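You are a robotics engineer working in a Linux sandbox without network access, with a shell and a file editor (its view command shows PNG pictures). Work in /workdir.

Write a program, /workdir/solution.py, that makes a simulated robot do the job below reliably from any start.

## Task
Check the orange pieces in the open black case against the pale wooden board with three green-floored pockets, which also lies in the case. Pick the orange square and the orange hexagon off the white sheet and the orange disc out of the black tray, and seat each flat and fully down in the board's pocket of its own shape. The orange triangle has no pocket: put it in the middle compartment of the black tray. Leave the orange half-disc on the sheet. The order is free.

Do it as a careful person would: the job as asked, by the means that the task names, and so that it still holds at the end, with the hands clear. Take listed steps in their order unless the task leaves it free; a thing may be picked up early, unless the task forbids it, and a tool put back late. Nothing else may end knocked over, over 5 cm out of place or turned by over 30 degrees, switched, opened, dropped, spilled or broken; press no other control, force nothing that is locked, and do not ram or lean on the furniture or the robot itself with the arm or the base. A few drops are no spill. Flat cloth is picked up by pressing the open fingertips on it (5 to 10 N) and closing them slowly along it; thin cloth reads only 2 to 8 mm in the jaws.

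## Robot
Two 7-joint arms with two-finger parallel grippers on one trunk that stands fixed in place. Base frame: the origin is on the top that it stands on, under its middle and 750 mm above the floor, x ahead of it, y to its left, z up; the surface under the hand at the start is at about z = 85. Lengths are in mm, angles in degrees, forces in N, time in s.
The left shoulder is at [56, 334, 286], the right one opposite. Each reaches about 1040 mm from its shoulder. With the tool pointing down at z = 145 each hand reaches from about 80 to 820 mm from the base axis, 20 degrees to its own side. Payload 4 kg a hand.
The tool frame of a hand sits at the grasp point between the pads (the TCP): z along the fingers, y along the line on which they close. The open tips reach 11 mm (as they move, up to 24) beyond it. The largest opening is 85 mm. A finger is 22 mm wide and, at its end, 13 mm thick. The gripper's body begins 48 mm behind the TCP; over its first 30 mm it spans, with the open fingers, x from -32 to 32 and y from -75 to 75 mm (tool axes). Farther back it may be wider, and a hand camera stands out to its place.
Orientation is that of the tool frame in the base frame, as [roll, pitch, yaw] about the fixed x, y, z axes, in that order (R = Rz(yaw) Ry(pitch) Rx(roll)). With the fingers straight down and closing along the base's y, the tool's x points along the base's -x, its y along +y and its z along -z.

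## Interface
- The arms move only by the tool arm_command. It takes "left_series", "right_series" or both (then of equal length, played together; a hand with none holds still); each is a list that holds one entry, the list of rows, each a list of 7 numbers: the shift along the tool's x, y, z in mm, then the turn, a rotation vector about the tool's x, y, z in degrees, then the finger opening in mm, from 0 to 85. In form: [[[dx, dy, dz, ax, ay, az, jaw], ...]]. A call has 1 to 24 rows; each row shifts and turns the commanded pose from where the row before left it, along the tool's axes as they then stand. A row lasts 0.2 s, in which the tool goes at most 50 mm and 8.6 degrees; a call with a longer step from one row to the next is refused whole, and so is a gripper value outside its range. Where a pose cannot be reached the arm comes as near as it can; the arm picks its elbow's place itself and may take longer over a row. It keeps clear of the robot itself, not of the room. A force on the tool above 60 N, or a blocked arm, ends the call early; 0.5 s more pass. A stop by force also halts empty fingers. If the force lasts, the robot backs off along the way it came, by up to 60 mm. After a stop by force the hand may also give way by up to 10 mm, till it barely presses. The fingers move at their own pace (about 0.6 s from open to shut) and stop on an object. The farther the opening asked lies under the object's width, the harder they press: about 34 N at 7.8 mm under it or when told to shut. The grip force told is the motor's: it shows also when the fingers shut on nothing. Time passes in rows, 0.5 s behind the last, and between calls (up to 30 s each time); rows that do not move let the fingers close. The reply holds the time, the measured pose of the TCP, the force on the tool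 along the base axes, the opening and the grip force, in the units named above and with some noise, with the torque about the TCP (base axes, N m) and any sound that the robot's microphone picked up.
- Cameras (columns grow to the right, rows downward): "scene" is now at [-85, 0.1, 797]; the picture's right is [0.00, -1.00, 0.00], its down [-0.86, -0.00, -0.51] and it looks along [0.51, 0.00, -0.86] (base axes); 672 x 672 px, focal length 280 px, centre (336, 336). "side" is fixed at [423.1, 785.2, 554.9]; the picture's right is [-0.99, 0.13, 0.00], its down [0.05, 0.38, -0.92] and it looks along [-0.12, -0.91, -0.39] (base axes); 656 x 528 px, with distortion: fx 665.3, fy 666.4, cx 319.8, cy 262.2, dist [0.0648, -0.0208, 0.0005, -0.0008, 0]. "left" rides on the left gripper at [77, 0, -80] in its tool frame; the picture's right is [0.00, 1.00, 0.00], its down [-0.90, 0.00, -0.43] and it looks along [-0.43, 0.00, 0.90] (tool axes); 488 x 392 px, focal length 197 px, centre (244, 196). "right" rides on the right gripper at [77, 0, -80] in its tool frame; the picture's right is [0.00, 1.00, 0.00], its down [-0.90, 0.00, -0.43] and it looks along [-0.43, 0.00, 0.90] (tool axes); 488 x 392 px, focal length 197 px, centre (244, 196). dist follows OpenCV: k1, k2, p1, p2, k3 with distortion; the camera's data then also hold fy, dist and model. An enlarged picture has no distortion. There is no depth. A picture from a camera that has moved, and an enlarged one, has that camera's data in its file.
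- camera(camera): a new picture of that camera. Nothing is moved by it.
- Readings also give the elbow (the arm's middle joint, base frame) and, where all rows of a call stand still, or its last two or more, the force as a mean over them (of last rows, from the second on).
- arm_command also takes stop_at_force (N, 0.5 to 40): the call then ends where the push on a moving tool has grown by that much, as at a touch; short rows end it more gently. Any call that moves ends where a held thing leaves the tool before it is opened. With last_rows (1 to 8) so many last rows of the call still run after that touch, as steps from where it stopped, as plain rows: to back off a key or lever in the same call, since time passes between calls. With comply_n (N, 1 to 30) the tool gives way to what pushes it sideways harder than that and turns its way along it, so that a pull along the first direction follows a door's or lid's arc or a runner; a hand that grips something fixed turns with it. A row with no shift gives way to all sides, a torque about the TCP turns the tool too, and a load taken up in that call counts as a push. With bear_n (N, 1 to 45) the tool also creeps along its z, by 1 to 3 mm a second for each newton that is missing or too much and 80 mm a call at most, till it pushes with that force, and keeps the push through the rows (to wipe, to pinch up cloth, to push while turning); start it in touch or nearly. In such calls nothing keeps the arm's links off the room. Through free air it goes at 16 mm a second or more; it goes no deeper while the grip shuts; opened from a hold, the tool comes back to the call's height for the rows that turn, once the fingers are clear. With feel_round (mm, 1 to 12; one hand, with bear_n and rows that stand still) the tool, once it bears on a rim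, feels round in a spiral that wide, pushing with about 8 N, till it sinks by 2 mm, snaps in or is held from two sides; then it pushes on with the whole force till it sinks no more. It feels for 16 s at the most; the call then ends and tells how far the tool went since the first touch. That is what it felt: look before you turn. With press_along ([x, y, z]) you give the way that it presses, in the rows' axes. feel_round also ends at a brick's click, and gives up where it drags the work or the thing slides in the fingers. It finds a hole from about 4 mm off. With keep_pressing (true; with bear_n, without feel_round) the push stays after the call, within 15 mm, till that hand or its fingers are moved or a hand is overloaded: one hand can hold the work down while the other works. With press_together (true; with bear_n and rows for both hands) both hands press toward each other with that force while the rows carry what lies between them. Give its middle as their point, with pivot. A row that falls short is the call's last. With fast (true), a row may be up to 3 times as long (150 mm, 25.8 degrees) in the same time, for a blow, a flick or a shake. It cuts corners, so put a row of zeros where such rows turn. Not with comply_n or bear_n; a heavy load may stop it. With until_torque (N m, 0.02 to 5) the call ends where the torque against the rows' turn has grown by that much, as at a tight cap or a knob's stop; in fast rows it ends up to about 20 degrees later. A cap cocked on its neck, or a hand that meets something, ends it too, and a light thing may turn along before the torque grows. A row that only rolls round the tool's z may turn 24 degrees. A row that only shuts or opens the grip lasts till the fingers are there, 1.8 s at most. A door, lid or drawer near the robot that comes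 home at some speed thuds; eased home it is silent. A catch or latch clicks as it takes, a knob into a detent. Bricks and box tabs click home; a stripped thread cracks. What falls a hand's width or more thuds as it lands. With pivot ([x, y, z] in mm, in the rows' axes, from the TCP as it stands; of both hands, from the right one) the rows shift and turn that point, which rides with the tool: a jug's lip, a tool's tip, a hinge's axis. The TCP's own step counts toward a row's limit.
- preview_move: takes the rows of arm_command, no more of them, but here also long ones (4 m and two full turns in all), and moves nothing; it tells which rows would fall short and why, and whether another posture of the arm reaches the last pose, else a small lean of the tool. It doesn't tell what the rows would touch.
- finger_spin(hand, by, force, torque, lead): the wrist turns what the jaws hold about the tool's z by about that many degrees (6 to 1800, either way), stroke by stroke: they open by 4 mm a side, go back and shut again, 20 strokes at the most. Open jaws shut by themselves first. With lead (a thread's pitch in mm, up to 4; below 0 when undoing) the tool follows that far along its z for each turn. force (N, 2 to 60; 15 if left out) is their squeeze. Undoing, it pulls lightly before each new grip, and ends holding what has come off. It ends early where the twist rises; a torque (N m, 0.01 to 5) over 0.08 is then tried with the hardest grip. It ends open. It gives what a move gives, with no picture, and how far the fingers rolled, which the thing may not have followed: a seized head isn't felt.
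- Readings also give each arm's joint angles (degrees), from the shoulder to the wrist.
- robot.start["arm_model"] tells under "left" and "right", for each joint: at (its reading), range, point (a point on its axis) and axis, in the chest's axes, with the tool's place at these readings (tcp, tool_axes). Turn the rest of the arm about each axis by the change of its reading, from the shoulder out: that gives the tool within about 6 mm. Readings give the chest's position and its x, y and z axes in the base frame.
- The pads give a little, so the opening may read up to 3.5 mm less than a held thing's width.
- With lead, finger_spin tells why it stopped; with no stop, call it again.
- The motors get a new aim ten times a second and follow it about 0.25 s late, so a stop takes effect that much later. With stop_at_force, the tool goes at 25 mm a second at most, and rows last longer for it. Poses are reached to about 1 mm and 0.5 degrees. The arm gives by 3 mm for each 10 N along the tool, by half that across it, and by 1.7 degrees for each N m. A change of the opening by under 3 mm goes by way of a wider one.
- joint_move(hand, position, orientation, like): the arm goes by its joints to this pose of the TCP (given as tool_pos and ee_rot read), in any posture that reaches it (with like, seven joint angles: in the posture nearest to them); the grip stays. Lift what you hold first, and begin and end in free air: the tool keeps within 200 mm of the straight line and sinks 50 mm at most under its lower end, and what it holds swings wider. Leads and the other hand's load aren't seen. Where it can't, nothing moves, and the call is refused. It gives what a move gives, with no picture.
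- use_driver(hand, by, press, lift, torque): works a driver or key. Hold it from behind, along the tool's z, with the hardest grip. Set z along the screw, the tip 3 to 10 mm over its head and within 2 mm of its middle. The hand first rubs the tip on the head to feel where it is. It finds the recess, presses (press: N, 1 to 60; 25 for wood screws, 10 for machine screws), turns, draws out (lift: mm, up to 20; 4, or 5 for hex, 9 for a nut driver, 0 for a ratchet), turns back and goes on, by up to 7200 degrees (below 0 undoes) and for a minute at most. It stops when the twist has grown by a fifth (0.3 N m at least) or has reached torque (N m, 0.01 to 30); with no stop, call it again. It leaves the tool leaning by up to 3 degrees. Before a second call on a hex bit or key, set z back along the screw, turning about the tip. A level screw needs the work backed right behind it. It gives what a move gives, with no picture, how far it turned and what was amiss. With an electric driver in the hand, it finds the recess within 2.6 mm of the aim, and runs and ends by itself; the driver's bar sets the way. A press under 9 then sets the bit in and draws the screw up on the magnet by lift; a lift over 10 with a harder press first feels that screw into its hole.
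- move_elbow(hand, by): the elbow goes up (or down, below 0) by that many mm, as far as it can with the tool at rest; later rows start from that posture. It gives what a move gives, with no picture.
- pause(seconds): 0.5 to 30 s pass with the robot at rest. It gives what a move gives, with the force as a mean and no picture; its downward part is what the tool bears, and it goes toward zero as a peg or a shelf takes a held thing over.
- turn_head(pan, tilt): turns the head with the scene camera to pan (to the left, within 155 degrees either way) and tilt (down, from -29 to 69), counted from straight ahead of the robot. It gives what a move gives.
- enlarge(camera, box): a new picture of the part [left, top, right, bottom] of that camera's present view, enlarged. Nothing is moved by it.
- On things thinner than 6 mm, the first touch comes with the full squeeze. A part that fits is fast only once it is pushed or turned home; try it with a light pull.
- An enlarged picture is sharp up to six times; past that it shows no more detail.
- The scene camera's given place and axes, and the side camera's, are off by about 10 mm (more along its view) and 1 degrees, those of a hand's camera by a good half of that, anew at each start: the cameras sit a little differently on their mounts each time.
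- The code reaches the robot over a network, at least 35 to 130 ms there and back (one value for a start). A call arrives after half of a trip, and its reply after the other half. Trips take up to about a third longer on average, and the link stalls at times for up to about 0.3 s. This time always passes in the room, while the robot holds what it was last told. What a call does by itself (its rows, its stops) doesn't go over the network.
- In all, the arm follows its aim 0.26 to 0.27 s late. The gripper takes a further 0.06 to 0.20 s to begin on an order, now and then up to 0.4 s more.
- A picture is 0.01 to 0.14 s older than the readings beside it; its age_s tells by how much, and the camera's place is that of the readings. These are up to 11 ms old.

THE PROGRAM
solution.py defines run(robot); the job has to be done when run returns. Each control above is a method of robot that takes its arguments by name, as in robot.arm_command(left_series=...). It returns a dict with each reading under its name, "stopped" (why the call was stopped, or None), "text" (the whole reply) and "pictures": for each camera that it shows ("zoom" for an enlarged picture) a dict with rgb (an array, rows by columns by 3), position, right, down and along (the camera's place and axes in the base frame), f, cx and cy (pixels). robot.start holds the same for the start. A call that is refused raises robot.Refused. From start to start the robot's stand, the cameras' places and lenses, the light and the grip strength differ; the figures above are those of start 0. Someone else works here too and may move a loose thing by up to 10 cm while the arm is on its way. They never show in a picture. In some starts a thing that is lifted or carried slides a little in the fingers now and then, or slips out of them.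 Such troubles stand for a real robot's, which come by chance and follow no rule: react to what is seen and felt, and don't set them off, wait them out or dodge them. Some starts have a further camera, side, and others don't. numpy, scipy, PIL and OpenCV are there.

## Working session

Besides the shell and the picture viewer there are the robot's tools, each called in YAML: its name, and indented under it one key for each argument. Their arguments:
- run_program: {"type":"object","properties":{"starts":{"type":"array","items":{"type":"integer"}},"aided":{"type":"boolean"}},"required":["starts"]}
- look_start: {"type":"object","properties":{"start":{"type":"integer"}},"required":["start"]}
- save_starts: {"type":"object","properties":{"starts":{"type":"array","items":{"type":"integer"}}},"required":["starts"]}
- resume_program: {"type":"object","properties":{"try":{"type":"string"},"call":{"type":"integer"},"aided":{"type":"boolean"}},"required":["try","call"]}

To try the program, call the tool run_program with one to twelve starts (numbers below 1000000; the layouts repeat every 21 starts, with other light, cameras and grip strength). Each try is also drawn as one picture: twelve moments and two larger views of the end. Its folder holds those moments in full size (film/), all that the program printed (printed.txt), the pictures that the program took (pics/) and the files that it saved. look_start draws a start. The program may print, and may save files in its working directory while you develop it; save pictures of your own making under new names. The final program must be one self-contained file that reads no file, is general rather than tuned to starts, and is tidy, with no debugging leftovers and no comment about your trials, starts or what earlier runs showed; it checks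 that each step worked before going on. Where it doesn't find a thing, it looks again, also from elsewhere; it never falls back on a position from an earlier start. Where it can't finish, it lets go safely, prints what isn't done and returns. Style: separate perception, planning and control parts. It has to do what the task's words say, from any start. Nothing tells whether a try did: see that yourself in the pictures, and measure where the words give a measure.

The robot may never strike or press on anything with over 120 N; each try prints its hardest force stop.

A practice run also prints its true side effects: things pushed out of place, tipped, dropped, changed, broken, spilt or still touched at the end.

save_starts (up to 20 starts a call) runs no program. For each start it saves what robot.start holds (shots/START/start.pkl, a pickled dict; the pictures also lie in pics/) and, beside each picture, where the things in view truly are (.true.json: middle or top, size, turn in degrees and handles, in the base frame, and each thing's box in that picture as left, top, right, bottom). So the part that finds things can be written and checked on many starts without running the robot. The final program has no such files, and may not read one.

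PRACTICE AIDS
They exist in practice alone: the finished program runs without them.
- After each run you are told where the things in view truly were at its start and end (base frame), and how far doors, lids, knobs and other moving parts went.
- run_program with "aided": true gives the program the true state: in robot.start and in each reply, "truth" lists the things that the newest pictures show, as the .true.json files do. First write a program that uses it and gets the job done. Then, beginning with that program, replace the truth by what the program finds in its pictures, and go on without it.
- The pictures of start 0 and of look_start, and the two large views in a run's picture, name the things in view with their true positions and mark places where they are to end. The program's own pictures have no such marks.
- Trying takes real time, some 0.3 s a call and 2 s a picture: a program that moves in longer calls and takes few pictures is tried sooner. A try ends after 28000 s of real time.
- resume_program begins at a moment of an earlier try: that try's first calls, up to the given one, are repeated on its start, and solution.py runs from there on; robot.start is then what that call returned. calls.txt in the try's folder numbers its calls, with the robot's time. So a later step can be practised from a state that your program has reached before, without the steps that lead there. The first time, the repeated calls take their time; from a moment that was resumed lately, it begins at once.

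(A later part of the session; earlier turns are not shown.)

```bash
cd /workdir; cat > tab.py <<'E'
import json,pickle
for s in range(20):
    d=pickle.load(open(f'shots/{s}/start.pkl','rb'))
    t=json.load(open(f'shots/{s}/pics/000_scene.true.json'))['things']
    print('---',s,d['left_tool_pos'],d['left_ee_rot'],d['right_tool_pos'],d['right_ee_rot'],list(d['pictures']),d['head pan, tilt'],d['chest position'], d['pictures']['scene']['position'], d['pictures']['scene']['f'],d['pictures']['left']['f'],d['pictures']['right']['f'])
    for x in t:
        if any(k in x['name'] for k in ['piece','pocket','tray','focus','light dimmer']):
            print('   ',x['name'],x.get('centre',x.get('top')),x.get('size'),x.get('yaw'),x.get('foot_top_z',''))
E
python3 tab.py
```

```text
--- 0 [395.6, 234.9, 339.8] [180.0, 0.0, -180.0] [347.2, -144.8, 391.5] [-180.0, 0.0, 180.0] ['scene', 'right', 'left', 'side'] [0.1, 59.4] [-0.1, 0.1, 286.0] [-8.50e+01  1.00e-01  7.97e+02] 280.0 197.3 197.3
    triangle piece [510.0, 55.0, 91.0] [32.0, 37.0, 5.0] -90.0 [88.0, 93.0]
    sorting tray middle compartment [618.0, 2.0, 88.0] [68.0, 88.0] -90.0 
    square piece [431.0, 25.0, 91.0] [41.0, 41.0, 5.0] -123.0 [88.0, 93.0]
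    shape board square pocket [279.0, 90.0, 91.0] [45.0, 45.0] -90.0 
    disc piece [621.0, 69.0, 92.0] [41.0, 41.0, 5.0] -90.0 [89.0, 94.0]
    shape board disc pocket [279.0, 20.0, 91.0] [45.0, 45.0] -90.0 
    hexagon piece [399.0, -60.0, 91.0] [44.0, 38.0, 5.0] -90.0 [88.0, 93.0]
    shape board hexagon pocket [279.0, -50.0, 91.0] [45.0, 45.0] -90.0 
    light dimmer [472.0, -173.0, 377.0] None None 
    focus ring [450.0, 0.0, 526.0] None None 
--- 1 [382.6, 255.1, 343.5] [-180.0, 0.0, -180.0] [539.7, -64.7, 333.5] [-180.0, 0.1, -179.9] ['scene', 'right', 'left', 'side'] [27.1, 64.9] [-0.1, 0.0, 285.9] [-100.1   30.7  790.2] 279.9 197.3 197.3
    triangle piece [459.0, 105.0, 91.0] [32.0, 37.0, 5.0] -90.0 [88.0, 93.0]
    sorting tray middle compartment [568.0, 52.0, 88.0] [68.0, 88.0] -90.0 
    square piece [381.0, 75.0, 91.0] [41.0, 41.0, 5.0] -123.0 [88.0, 93.0]
    shape board square pocket [229.0, 140.0, 91.0] [45.0, 45.0] -90.0 
    disc piece [571.0, 119.0, 92.0] [41.0, 41.0, 5.0] -90.0 [89.0, 94.0]
    shape board disc pocket [229.0, 70.0, 91.0] [45.0, 45.0] -90.0 
    hexagon piece [349.0, -10.0, 91.0] [44.0, 38.0, 5.0] -90.0 [88.0, 93.0]
    shape board hexagon pocket [229.0, 0.0, 91.0] [45.0, 45.0] -90.0 
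    light dimmer [422.0, -123.0, 377.0] None None 
    focus ring [400.0, 50.0, 526.0] None None 
--- 2 [430.5, 161.9, 369.4] [180.0, 0.0, -180.0] [494.0, -226.5, 310.4] [-180.0, 0.0, 180.0] ['scene', 'right', 'left', 'side'] [14.4, 54.2] [0.0, -0.1, 285.8] [-80.8  20.4 804.3] 333.6 197.3 197.3
    triangle piece [460.0, 55.0, 91.0] [32.0, 37.0, 5.0] -90.0 [88.0, 93.0]
    sorting tray middle compartment [568.0, 2.0, 88.0] [68.0, 88.0] -90.0 
    square piece [381.0, 25.0, 91.0] [41.0, 41.0, 5.0] -123.0 [88.0, 93.0]
    shape board square pocket [229.0, 90.0, 91.0] [45.0, 45.0] -90.0 
    disc piece [571.0, 69.0, 92.0] [41.0, 41.0, 5.0] -90.0 [89.0, 94.0]
    shape board disc pocket [229.0, 20.0, 91.0] [45.0, 45.0] -90.0 
    hexagon piece [349.0, -60.0, 91.0] [44.0, 38.0, 5.0] -90.0 [88.0, 93.0]
    shape board hexagon pocket [229.0, -50.0, 91.0] [45.0, 45.0] -90.0 
    light dimmer [422.0, -173.0, 377.0] None None 
    focus ring [400.0, 0.0, 526.0] None None 
    semicircle piece [437.0, -24.0, 91.0] [43.0, 22.0, 5.0] 37.0 [88.0, 93.0]
--- 3 [330.9, 178.9, 387.3] [-180.0, 0.0, -180.0] [348.1, -142.5, 410.8] [180.0, 0.0, -180.0] ['scene', 'right', 'left', 'side'] [-5.4, 50.5] [0.0, -0.0, 285.8] [-74.2  -8.1 809.7] 293.6 197.3 197.3
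    triangle piece [510.0, 55.0, 91.0] [32.0, 37.0, 5.0] -90.0 [88.0, 93.0]
    sorting tray middle compartment [618.0, 2.0, 88.0] [68.0, 88.0] -90.0 
    square piece [431.0, 25.0, 91.0] [41.0, 41.0, 5.0] -123.0 [88.0, 93.0]
    shape board square pocket [279.0, 90.0, 91.0] [45.0, 45.0] -90.0 
    disc piece [621.0, 69.0, 92.0] [41.0, 41.0, 5.0] -90.0 [89.0, 94.0]
    shape board disc pocket [279.0, 20.0, 91.0] [45.0, 45.0] -90.0 
    hexagon piece [399.0, -60.0, 91.0] [44.0, 38.0, 5.0] -90.0 [88.0, 93.0]
    shape board hexagon pocket [279.0, -50.0, 91.0] [45.0, 45.0] -90.0 
    light dimmer [472.0, -173.0, 377.0] None None 
    focus ring [450.0, 0.0, 526.0] None None 
--- 4 [309.6, 213.3, 395.4] [-180.0, 0.0, -180.0] [526.3, -134.8, 361.1] [179.9, 0.0, 180.0] ['scene', 'right', 'left', 'side'] [12.7, 58.1] [0.0, 0.0, 285.9] [-85.2  16.9 798.8] 255.1 197.3 197.3
    triangle piece [460.0, 105.0, 91.0] [32.0, 37.0, 5.0] -90.0 [88.0, 93.0]
    sorting tray middle compartment [568.0, 52.0, 88.0] [68.0, 88.0] -90.0 
    square piece [381.0, 75.0, 91.0] [41.0, 41.0, 5.0] -123.0 [88.0, 93.0]
    shape board square pocket [229.0, 140.0, 91.0] [45.0, 45.0] -90.0 
    disc piece [571.0, 119.0, 92.0] [41.0, 41.0, 5.0] -90.0 [89.0, 94.0]
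    shape board disc pocket [229.0, 70.0, 91.0] [45.0, 45.0] -90.0 
    hexagon piece [349.0, -10.0, 91.0] [44.0, 38.0, 5.0] -90.0 [88.0, 93.0]
    shape board hexagon pocket [229.0, 0.0, 91.0] [45.0, 45.0] -90.0 
    light dimmer [422.0, -123.0, 377.0] None None 
    focus ring [400.0, 50.0, 526.0] None None 
    semicircle piece [437.0, 26.0, 91.0] [43.0, 22.0, 5.0] 37.0 [88.0, 93.0]
    black sorting tray [568.0, 52.0, 101.0] [224.0, 96.0, 32.0] -90.0 [85.0, 117.0]
--- 5 [349.3, 139.9, 385.5] [-180.0, 0.0, 180.0] [502.6, -206.5, 330.5] [180.0, 0.0, -180.0] ['scene', 'right', 'left', 'side'] [-14.8, 59.8] [0.0, -0.1, 285.9] [-88.  -19.  796.5] 304.6 197.3 197.3
    triangle piece [460.0, 55.0, 91.0] [32.0, 37.0, 5.0] -90.0 [88.0, 93.0]
    sorting tray middle compartment [568.0, 2.0, 88.0] [68.0, 88.0] -90.0 
    square piece [381.0, 25.0, 91.0] [41.0, 41.0, 5.0] -123.0 [88.0, 93.0]
    shape board square pocket [229.0, 90.0, 91.0] [45.0, 45.0] -90.0 
    disc piece [571.0, 69.0, 92.0] [41.0, 41.0, 5.0] -90.0 [89.0, 94.0]
    shape board disc pocket [229.0, 20.0, 91.0] [45.0, 45.0] -90.0 
    hexagon piece [349.0, -60.0, 91.0] [44.0, 38.0, 5.0] -90.0 [88.0, 93.0]
    shape board hexagon pocket [229.0, -50.0, 91.0] [45.0, 45.0] -90.0 
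    light dimmer [422.0, -173.0, 377.0] None None 
    focus ring [400.0, 0.0, 526.0] None None 
    semicircle piece [437.0, -24.0, 91.0] [43.0, 22.0, 5.0] 37.0 [88.0, 93.0]
    black sorting tray [568.0, 2.0, 101.0] [224.0, 96.0, 32.0] -90.0 [85.0, 117.0]
--- 6 [332.9, 175.6, 370.3] [180.0, 0.0, -180.0] [338.2, -164.8, 412.0] [-180.0, 0.0, -180.0] ['scene', 'right', 'left', 'side'] [-5.3, 60.2] [0.2, -0.1, 285.8] [-86.4  -6.9 796. ] 286.1 197.3 197.3
    triangle piece [510.0, 55.0, 91.0] [32.0, 37.0, 5.0] -90.0 [88.0, 93.0]
    sorting tray middle compartment [618.0, 2.0, 88.0] [68.0, 88.0] -90.0 
    square piece [431.0, 25.0, 91.0] [41.0, 41.0, 5.0] -123.0 [88.0, 93.0]
    shape board square pocket [279.0, 90.0, 91.0] [45.0, 45.0] -90.0 
    disc piece [621.0, 69.0, 92.0] [41.0, 41.0, 5.0] -90.0 [89.0, 94.0]
    shape board disc pocket [279.0, 20.0, 91.0] [45.0, 45.0] -90.0 
    hexagon piece [399.0, -60.0, 91.0] [44.0, 38.0, 5.0] -90.0 [88.0, 93.0]
    shape board hexagon pocket [279.0, -50.0, 91.0] [45.0, 45.0] -90.0 
    light dimmer [472.0, -173.0, 377.0] None None 
    focus ring [450.0, 0.0, 526.0] None None 
--- 7 [491.7, 395.7, 355.4] [180.0, 0.1, 180.0] [527.0, -131.8, 316.7] [179.9, 0.0, -179.9] ['scene', 'right', 'left', 'side'] [-2.1, 55.3] [-0.2, 0.0, 285.6] [-79.7  -3.  802.6] 287.0 197.3 197.3
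    triangle piece [460.0, 105.0, 91.0] [32.0, 37.0, 5.0] -90.0 [88.0, 93.0]
    sorting tray middle compartment [568.0, 52.0, 88.0] [68.0, 88.0] -90.0 
    square piece [381.0, 75.0, 91.0] [41.0, 41.0, 5.0] -123.0 [88.0, 93.0]
    shape board square pocket [229.0, 140.0, 91.0] [45.0, 45.0] -90.0 
    disc piece [571.0, 119.0, 92.0] [41.0, 41.0, 5.0] -90.0 [89.0, 94.0]
    shape board disc pocket [229.0, 70.0, 91.0] [45.0, 45.0] -90.0 
    hexagon piece [349.0, -10.0, 91.0] [44.0, 38.0, 5.0] -90.0 [88.0, 93.0]
    shape board hexagon pocket [229.0, 0.0, 91.0] [45.0, 45.0] -90.0 
    light dimmer [422.0, -123.0, 377.0] None None 
--- 8 [411.5, 205.2, 363.5] [180.0, 0.0, 180.0] [552.4, -207.5, 281.9] [-179.9, 0.0, 179.9] ['scene', 'right', 'left', 'side'] [-13.2, 49.7] [-0.1, 0.1, 285.8] [-75.3 -19.9 810.8] 279.8 197.3 197.3
    triangle piece [460.0, 55.0, 91.0] [32.0, 37.0, 5.0] -90.0 [88.0, 93.0]
    sorting tray middle compartment [568.0, 2.0, 88.0] [68.0, 88.0] -90.0 
    square piece [381.0, 25.0, 91.0] [41.0, 41.0, 5.0] -123.0 [88.0, 93.0]
    shape board square pocket [229.0, 90.0, 91.0] [45.0, 45.0] -90.0 
    disc piece [571.0, 69.0, 92.0] [41.0, 41.0, 5.0] -90.0 [89.0, 94.0]
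    shape board disc pocket [229.0, 20.0, 91.0] [45.0, 45.0] -90.0 
    hexagon piece [349.0, -60.0, 91.0] [44.0, 38.0, 5.0] -90.0 [88.0, 93.0]
    shape board hexagon pocket [229.0, -50.0, 91.0] [45.0, 45.0] -90.0 
    light dimmer [422.0, -173.0, 377.0] None None 
    focus ring [400.0, 0.0, 526.0] None None 
    black sorting tray [568.0, 2.0, 101.0] [224.0, 96.0, 32.0] -90.0 [85.0, 117.0]
--- 9 [413.4, 201.4, 310.9] [180.0, 0.0, -180.0] [363.3, -98.1, 389.6] [-180.0, 0.0, 180.0] ['scene', 'right', 'left', 'side'] [13.0, 50.0] [-0.1, 0.0, 285.8] [-75.6  19.6 810.3] 337.9 197.3 197.3
    triangle piece [510.0, 55.0, 91.0] [32.0, 37.0, 5.0] -90.0 [88.0, 93.0]
    sorting tray middle compartment [618.0, 2.0, 88.0] [68.0, 88.0] -90.0 
    square piece [431.0, 25.0, 91.0] [41.0, 41.0, 5.0] -123.0 [88.0, 93.0]
    shape board square pocket [279.0, 90.0, 91.0] [45.0, 45.0] -90.0 
    disc piece [621.0, 69.0, 92.0] [41.0, 41.0, 5.0] -90.0 [89.0, 94.0]
    shape board disc pocket [279.0, 20.0, 91.0] [45.0, 45.0] -90.0 
    hexagon piece [399.0, -60.0, 91.0] [44.0, 38.0, 5.0] -90.0 [88.0, 93.0]
    shape board hexagon pocket [279.0, -50.0, 91.0] [45.0, 45.0] -90.0 
    light dimmer [472.0, -173.0, 377.0] None None 
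    focus ring [450.0, 0.0, 526.0] None None 
--- 10 [452.0, 301.5, 353.0] [-180.0, 0.0, 180.0] [604.6, -166.1, 310.6] [-180.0, 0.0, 180.0] ['scene', 'right', 'left', 'side'] [26.0, 61.3] [-0.1, 0.2, 285.7] [-94.9  31.8 794.7] 297.0 197.3 197.3
    triangle piece [460.0, 105.0, 91.0] [32.0, 37.0, 5.0] -90.0 [88.0, 93.0]
    sorting tray middle compartment [568.0, 52.0, 88.0] [68.0, 88.0] -90.0 
    square piece [381.0, 75.0, 91.0] [41.0, 41.0, 5.0] -123.0 [88.0, 93.0]
    shape board square pocket [229.0, 140.0, 91.0] [45.0, 45.0] -90.0 
    disc piece [571.0, 119.0, 92.0] [41.0, 41.0, 5.0] -90.0 [89.0, 94.0]
    shape board disc pocket [229.0, 70.0, 91.0] [45.0, 45.0] -90.0 
    hexagon piece [349.0, -10.0, 91.0] [44.0, 38.0, 5.0] -90.0 [88.0, 93.0]
    shape board hexagon pocket [229.0, 0.0, 91.0] [45.0, 45.0] -90.0 
    light dimmer [422.0, -123.0, 377.0] None None 
--- 11 [468.7, 275.1, 360.5] [180.0, 0.0, 180.0] [502.4, -206.9, 368.5] [-180.0, 0.0, 180.0] ['scene', 'right', 'left', 'side'] [21.7, 56.8] [-0.0, -0.0, 285.9] [-87.   29.  800.6] 272.1 197.3 197.3
    triangle piece [460.0, 55.0, 91.0] [32.0, 37.0, 5.0] -90.0 [88.0, 93.0]
    sorting tray middle compartment [568.0, 2.0, 88.0] [68.0, 88.0] -90.0 
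    square piece [381.0, 25.0, 91.0] [41.0, 41.0, 5.0] -123.0 [88.0, 93.0]
    shape board square pocket [229.0, 90.0, 91.0] [45.0, 45.0] -90.0 
    disc piece [571.0, 69.0, 92.0] [41.0, 41.0, 5.0] -90.0 [89.0, 94.0]
    shape board disc pocket [229.0, 20.0, 91.0] [45.0, 45.0] -90.0 
    hexagon piece [349.0, -60.0, 91.0] [44.0, 38.0, 5.0] -90.0 [88.0, 93.0]
    shape board hexagon pocket [229.0, -50.0, 91.0] [45.0, 45.0] -90.0 
    light dimmer [422.0, -173.0, 377.0] None None 
--- 12 [417.4, 192.8, 324.1] [180.0, 0.0, 180.0] [346.4, -146.5, 382.2] [180.0, 0.0, -180.0] ['scene', 'right', 'left', 'side'] [9.2, 49.7] [0.0, -0.0, 285.9] [-74.   13.9 810.9] 338.9 197.3 197.3
    triangle piece [510.0, 55.0, 91.0] [32.0, 37.0, 5.0] -90.0 [88.0, 93.0]
    sorting tray middle compartment [618.0, 2.0, 88.0] [68.0, 88.0] -90.0 
    square piece [431.0, 25.0, 91.0] [41.0, 41.0, 5.0] -123.0 [88.0, 93.0]
    shape board square pocket [279.0, 90.0, 91.0] [45.0, 45.0] -90.0 
    disc piece [621.0, 69.0, 92.0] [41.0, 41.0, 5.0] -90.0 [89.0, 94.0]
    shape board disc pocket [279.0, 20.0, 91.0] [45.0, 45.0] -90.0 
    hexagon piece [399.0, -60.0, 91.0] [44.0, 38.0, 5.0] -90.0 [88.0, 93.0]
    shape board hexagon pocket [279.0, -50.0, 91.0] [45.0, 45.0] -90.0 
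    light dimmer [472.0, -173.0, 377.0] None None 
    focus ring [450.0, 0.0, 526.0] None None 
--- 13 [398.5, 228.9, 344.0] [-180.0, 0.0, 180.0] [539.4, -66.5, 281.7] [180.0, 0.0, -180.0] ['scene', 'right', 'left', 'side'] [-5.5, 53.7] [-0.0, -0.1, 285.8] [-78.   -7.9 804.9] 276.5 197.3 197.3
    triangle piece [460.0, 105.0, 91.0] [32.0, 37.0, 5.0] -90.0 [88.0, 93.0]
    sorting tray middle compartment [568.0, 52.0, 88.0] [68.0, 88.0] -90.0 
    square piece [381.0, 75.0, 91.0] [41.0, 41.0, 5.0] -123.0 [88.0, 93.0]
    shape board square pocket [229.0, 140.0, 91.0] [45.0, 45.0] -90.0 
    disc piece [571.0, 119.0, 92.0] [41.0, 41.0, 5.0] -90.0 [89.0, 94.0]
    shape board disc pocket [229.0, 70.0, 91.0] [45.0, 45.0] -90.0 
    hexagon piece [349.0, -10.0, 91.0] [44.0, 38.0, 5.0] -90.0 [88.0, 93.0]
    shape board hexagon pocket [229.0, 0.0, 91.0] [45.0, 45.0] -90.0 
    light dimmer [422.0, -123.0, 377.0] None None 
    black sorting tray [568.0, 52.0, 101.0] [224.0, 96.0, 32.0] -90.0 [85.0, 117.0]
    semicircle piece [437.0, 26.0, 91.0] [43.0, 22.0, 5.0] 37.0 [88.0, 93.0]
    focus ring [400.0, 50.0, 526.0] None None 
--- 14 [401.5, 225.2, 353.1] [180.0, 0.1, -180.0] [511.7, -182.9, 388.9] [-180.0, 0.0, 179.9] ['scene', 'right', 'left', 'side'] [-13.7, 67.0] [-0.0, 0.1, 285.8] [-97.8 -15.1 787.7] 265.9 197.3 197.3
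    triangle piece [460.0, 55.0, 91.0] [32.0, 37.0, 5.0] -90.0 [88.0, 93.0]
    sorting tray middle compartment [568.0, 2.0, 88.0] [68.0, 88.0] -90.0 
    square piece [381.0, 25.0, 91.0] [41.0, 41.0, 5.0] -123.0 [88.0, 93.0]
    shape board square pocket [229.0, 90.0, 91.0] [45.0, 45.0] -90.0 
    disc piece [571.0, 69.0, 92.0] [41.0, 41.0, 5.0] -90.0 [89.0, 94.0]
    shape board disc pocket [229.0, 20.0, 91.0] [45.0, 45.0] -90.0 
    hexagon piece [349.0, -60.0, 91.0] [44.0, 38.0, 5.0] -90.0 [88.0, 93.0]
    shape board hexagon pocket [229.0, -50.0, 91.0] [45.0, 45.0] -90.0 
    light dimmer [422.0, -173.0, 377.0] None None 
    focus ring [400.0, 0.0, 526.0] None None 
--- 15 [427.9, 168.3, 357.3] [180.0, 0.0, -180.0] [525.7, -136.7, 281.9] [180.0, 0.0, 180.0] ['scene', 'right', 'left', 'side'] [11.4, 52.4] [-0.1, -0.1, 285.7] [-77.7  16.6 806.8] 290.3 197.3 197.3
    triangle piece [460.0, 55.0, 91.0] [32.0, 37.0, 5.0] -90.0 [88.0, 93.0]
    sorting tray middle compartment [568.0, 2.0, 88.0] [68.0, 88.0] -90.0 
    square piece [381.0, 25.0, 91.0] [41.0, 41.0, 5.0] -123.0 [88.0, 93.0]
    shape board square pocket [229.0, 90.0, 91.0] [45.0, 45.0] -90.0 
    disc piece [571.0, 69.0, 92.0] [41.0, 41.0, 5.0] -90.0 [89.0, 94.0]
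    shape board disc pocket [229.0, 20.0, 91.0] [45.0, 45.0] -90.0 
    hexagon piece [349.0, -60.0, 91.0] [44.0, 38.0, 5.0] -90.0 [88.0, 93.0]
    shape board hexagon pocket [229.0, -50.0, 91.0] [45.0, 45.0] -90.0 
    light dimmer [422.0, -173.0, 377.0] None None 
    black sorting tray [568.0, 2.0, 101.0] [224.0, 96.0, 32.0] -90.0 [85.0, 117.0]
    semicircle piece [437.0, -24.0, 91.0] [43.0, 22.0, 5.0] 37.0 [88.0, 93.0]
    focus ring [400.0, 0.0, 526.0] None None 
--- 16 [429.0, 165.2, 353.4] [-180.0, 0.0, 180.0] [499.1, -215.2, 324.0] [-180.0, 0.0, -180.0] ['scene', 'right', 'left', 'side'] [11.3, 58.2] [0.1, -0.0, 285.7] [-84.9  15.1 798.6] 281.6 197.3 197.3
    triangle piece [460.0, 55.0, 91.0] [32.0, 37.0, 5.0] -90.0 [88.0, 93.0]
    sorting tray middle compartment [568.0, 2.0, 88.0] [68.0, 88.0] -90.0 
    square piece [381.0, 25.0, 91.0] [41.0, 41.0, 5.0] -123.0 [88.0, 93.0]
    shape board square pocket [229.0, 90.0, 91.0] [45.0, 45.0] -90.0 
    disc piece [571.0, 69.0, 92.0] [41.0, 41.0, 5.0] -90.0 [89.0, 94.0]
    shape board disc pocket [229.0, 20.0, 91.0] [45.0, 45.0] -90.0 
    hexagon piece [349.0, -60.0, 91.0] [44.0, 38.0, 5.0] -90.0 [88.0, 93.0]
    shape board hexagon pocket [229.0, -50.0, 91.0] [45.0, 45.0] -90.0 
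    light dimmer [422.0, -173.0, 377.0] None None 
    focus ring [400.0, 0.0, 526.0] None None 
--- 17 [408.8, 210.8, 333.0] [-180.0, 0.0, -180.0] [600.1, -182.4, 317.6] [180.0, 0.1, -180.0] ['scene', 'right', 'left', 'side'] [-2.0, 56.1] [0.1, 0.0, 285.9] [-80.7  -2.7 801.5] 337.1 197.3 197.3
    triangle piece [460.0, 55.0, 91.0] [32.0, 37.0, 5.0] -90.0 [88.0, 93.0]
    sorting tray middle compartment [568.0, 2.0, 88.0] [68.0, 88.0] -90.0 
    square piece [381.0, 25.0, 91.0] [41.0, 41.0, 5.0] -123.0 [88.0, 93.0]
    shape board square pocket [229.0, 90.0, 91.0] [45.0, 45.0] -90.0 
    disc piece [571.0, 69.0, 92.0] [41.0, 41.0, 5.0] -90.0 [89.0, 94.0]
    shape board disc pocket [229.0, 20.0, 91.0] [45.0, 45.0] -90.0 
    hexagon piece [349.0, -60.0, 91.0] [44.0, 38.0, 5.0] -90.0 [88.0, 93.0]
    shape board hexagon pocket [229.0, -50.0, 91.0] [45.0, 45.0] -90.0 
    light dimmer [422.0, -173.0, 377.0] None None 
--- 18 [414.5, 199.0, 309.1] [-179.9, 0.1, 180.0] [495.5, -222.7, 330.7] [180.0, 0.0, -180.0] ['scene', 'right', 'left', 'side'] [2.2, 60.4] [-0.1, 0.0, 285.8] [-86.5   2.8 795.8] 336.5 197.3 197.3
    triangle piece [460.0, 55.0, 91.0] [32.0, 37.0, 5.0] -90.0 [88.0, 93.0]
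    sorting tray middle compartment [568.0, 2.0, 88.0] [68.0, 88.0] -90.0 
    square piece [381.0, 25.0, 91.0] [41.0, 41.0, 5.0] -123.0 [88.0, 93.0]
    shape board square pocket [229.0, 90.0, 91.0] [45.0, 45.0] -90.0 
    disc piece [571.0, 69.0, 92.0] [41.0, 41.0, 5.0] -90.0 [89.0, 94.0]
    shape board disc pocket [229.0, 20.0, 91.0] [45.0, 45.0] -90.0 
    hexagon piece [349.0, -60.0, 91.0] [44.0, 38.0, 5.0] -90.0 [88.0, 93.0]
    shape board hexagon pocket [229.0, -50.0, 91.0] [45.0, 45.0] -90.0 
    light dimmer [422.0, -173.0, 377.0] None None 
--- 19 [423.0, 180.5, 348.9] [180.0, 0.1, -180.0] [498.4, -216.2, 384.4] [180.0, 0.0, 180.0] ['scene', 'right', 'left', 'side'] [-8.5, 50.0] [-0.1, 0.0, 285.9] [-74.3 -12.8 810.4] 278.5 197.3 197.3
    triangle piece [460.0, 55.0, 91.0] [32.0, 37.0, 5.0] -90.0 [88.0, 93.0]
    sorting tray middle compartment [568.0, 2.0, 88.0] [68.0, 88.0] -90.0 
    square piece [381.0, 25.0, 91.0] [41.0, 41.0, 5.0] -123.0 [88.0, 93.0]
    shape board square pocket [229.0, 90.0, 91.0] [45.0, 45.0] -90.0 
    disc piece [571.0, 69.0, 92.0] [41.0, 41.0, 5.0] -90.0 [89.0, 94.0]
    shape board disc pocket [229.0, 20.0, 91.0] [45.0, 45.0] -90.0 
    hexagon piece [349.0, -60.0, 91.0] [44.0, 38.0, 5.0] -90.0 [88.0, 93.0]
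    shape board hexagon pocket [229.0, -50.0, 91.0] [45.0, 45.0] -90.0 
    light dimmer [422.0, -173.0, 377.0] None None 
    focus ring [400.0, 0.0, 526.0] None None 
```

```bash
cd /workdir; python3 -c "
from PIL import Image
import numpy as np
ims=[Image.open(f'shots/{s}/pics/000_scene.png').crop((170,80,470,400)).resize((450,480),Image.LANCZOS) for s in range(12)]
W=Image.new('RGB',(450*4,480*3))
for i,m in enumerate(ims): W.paste(m,((i%4)*450,(i//4)*480))
W.save('m1.png')
Image.open('shots/0/pics/000_side.png').resize((1312,1056),Image.LANCZOS).save('m2.png')
Image.open('shots/0/pics/000_left.png').resize((1464,1176),Image.LANCZOS).save('m3.png')
"
```

```text
(no output)
```

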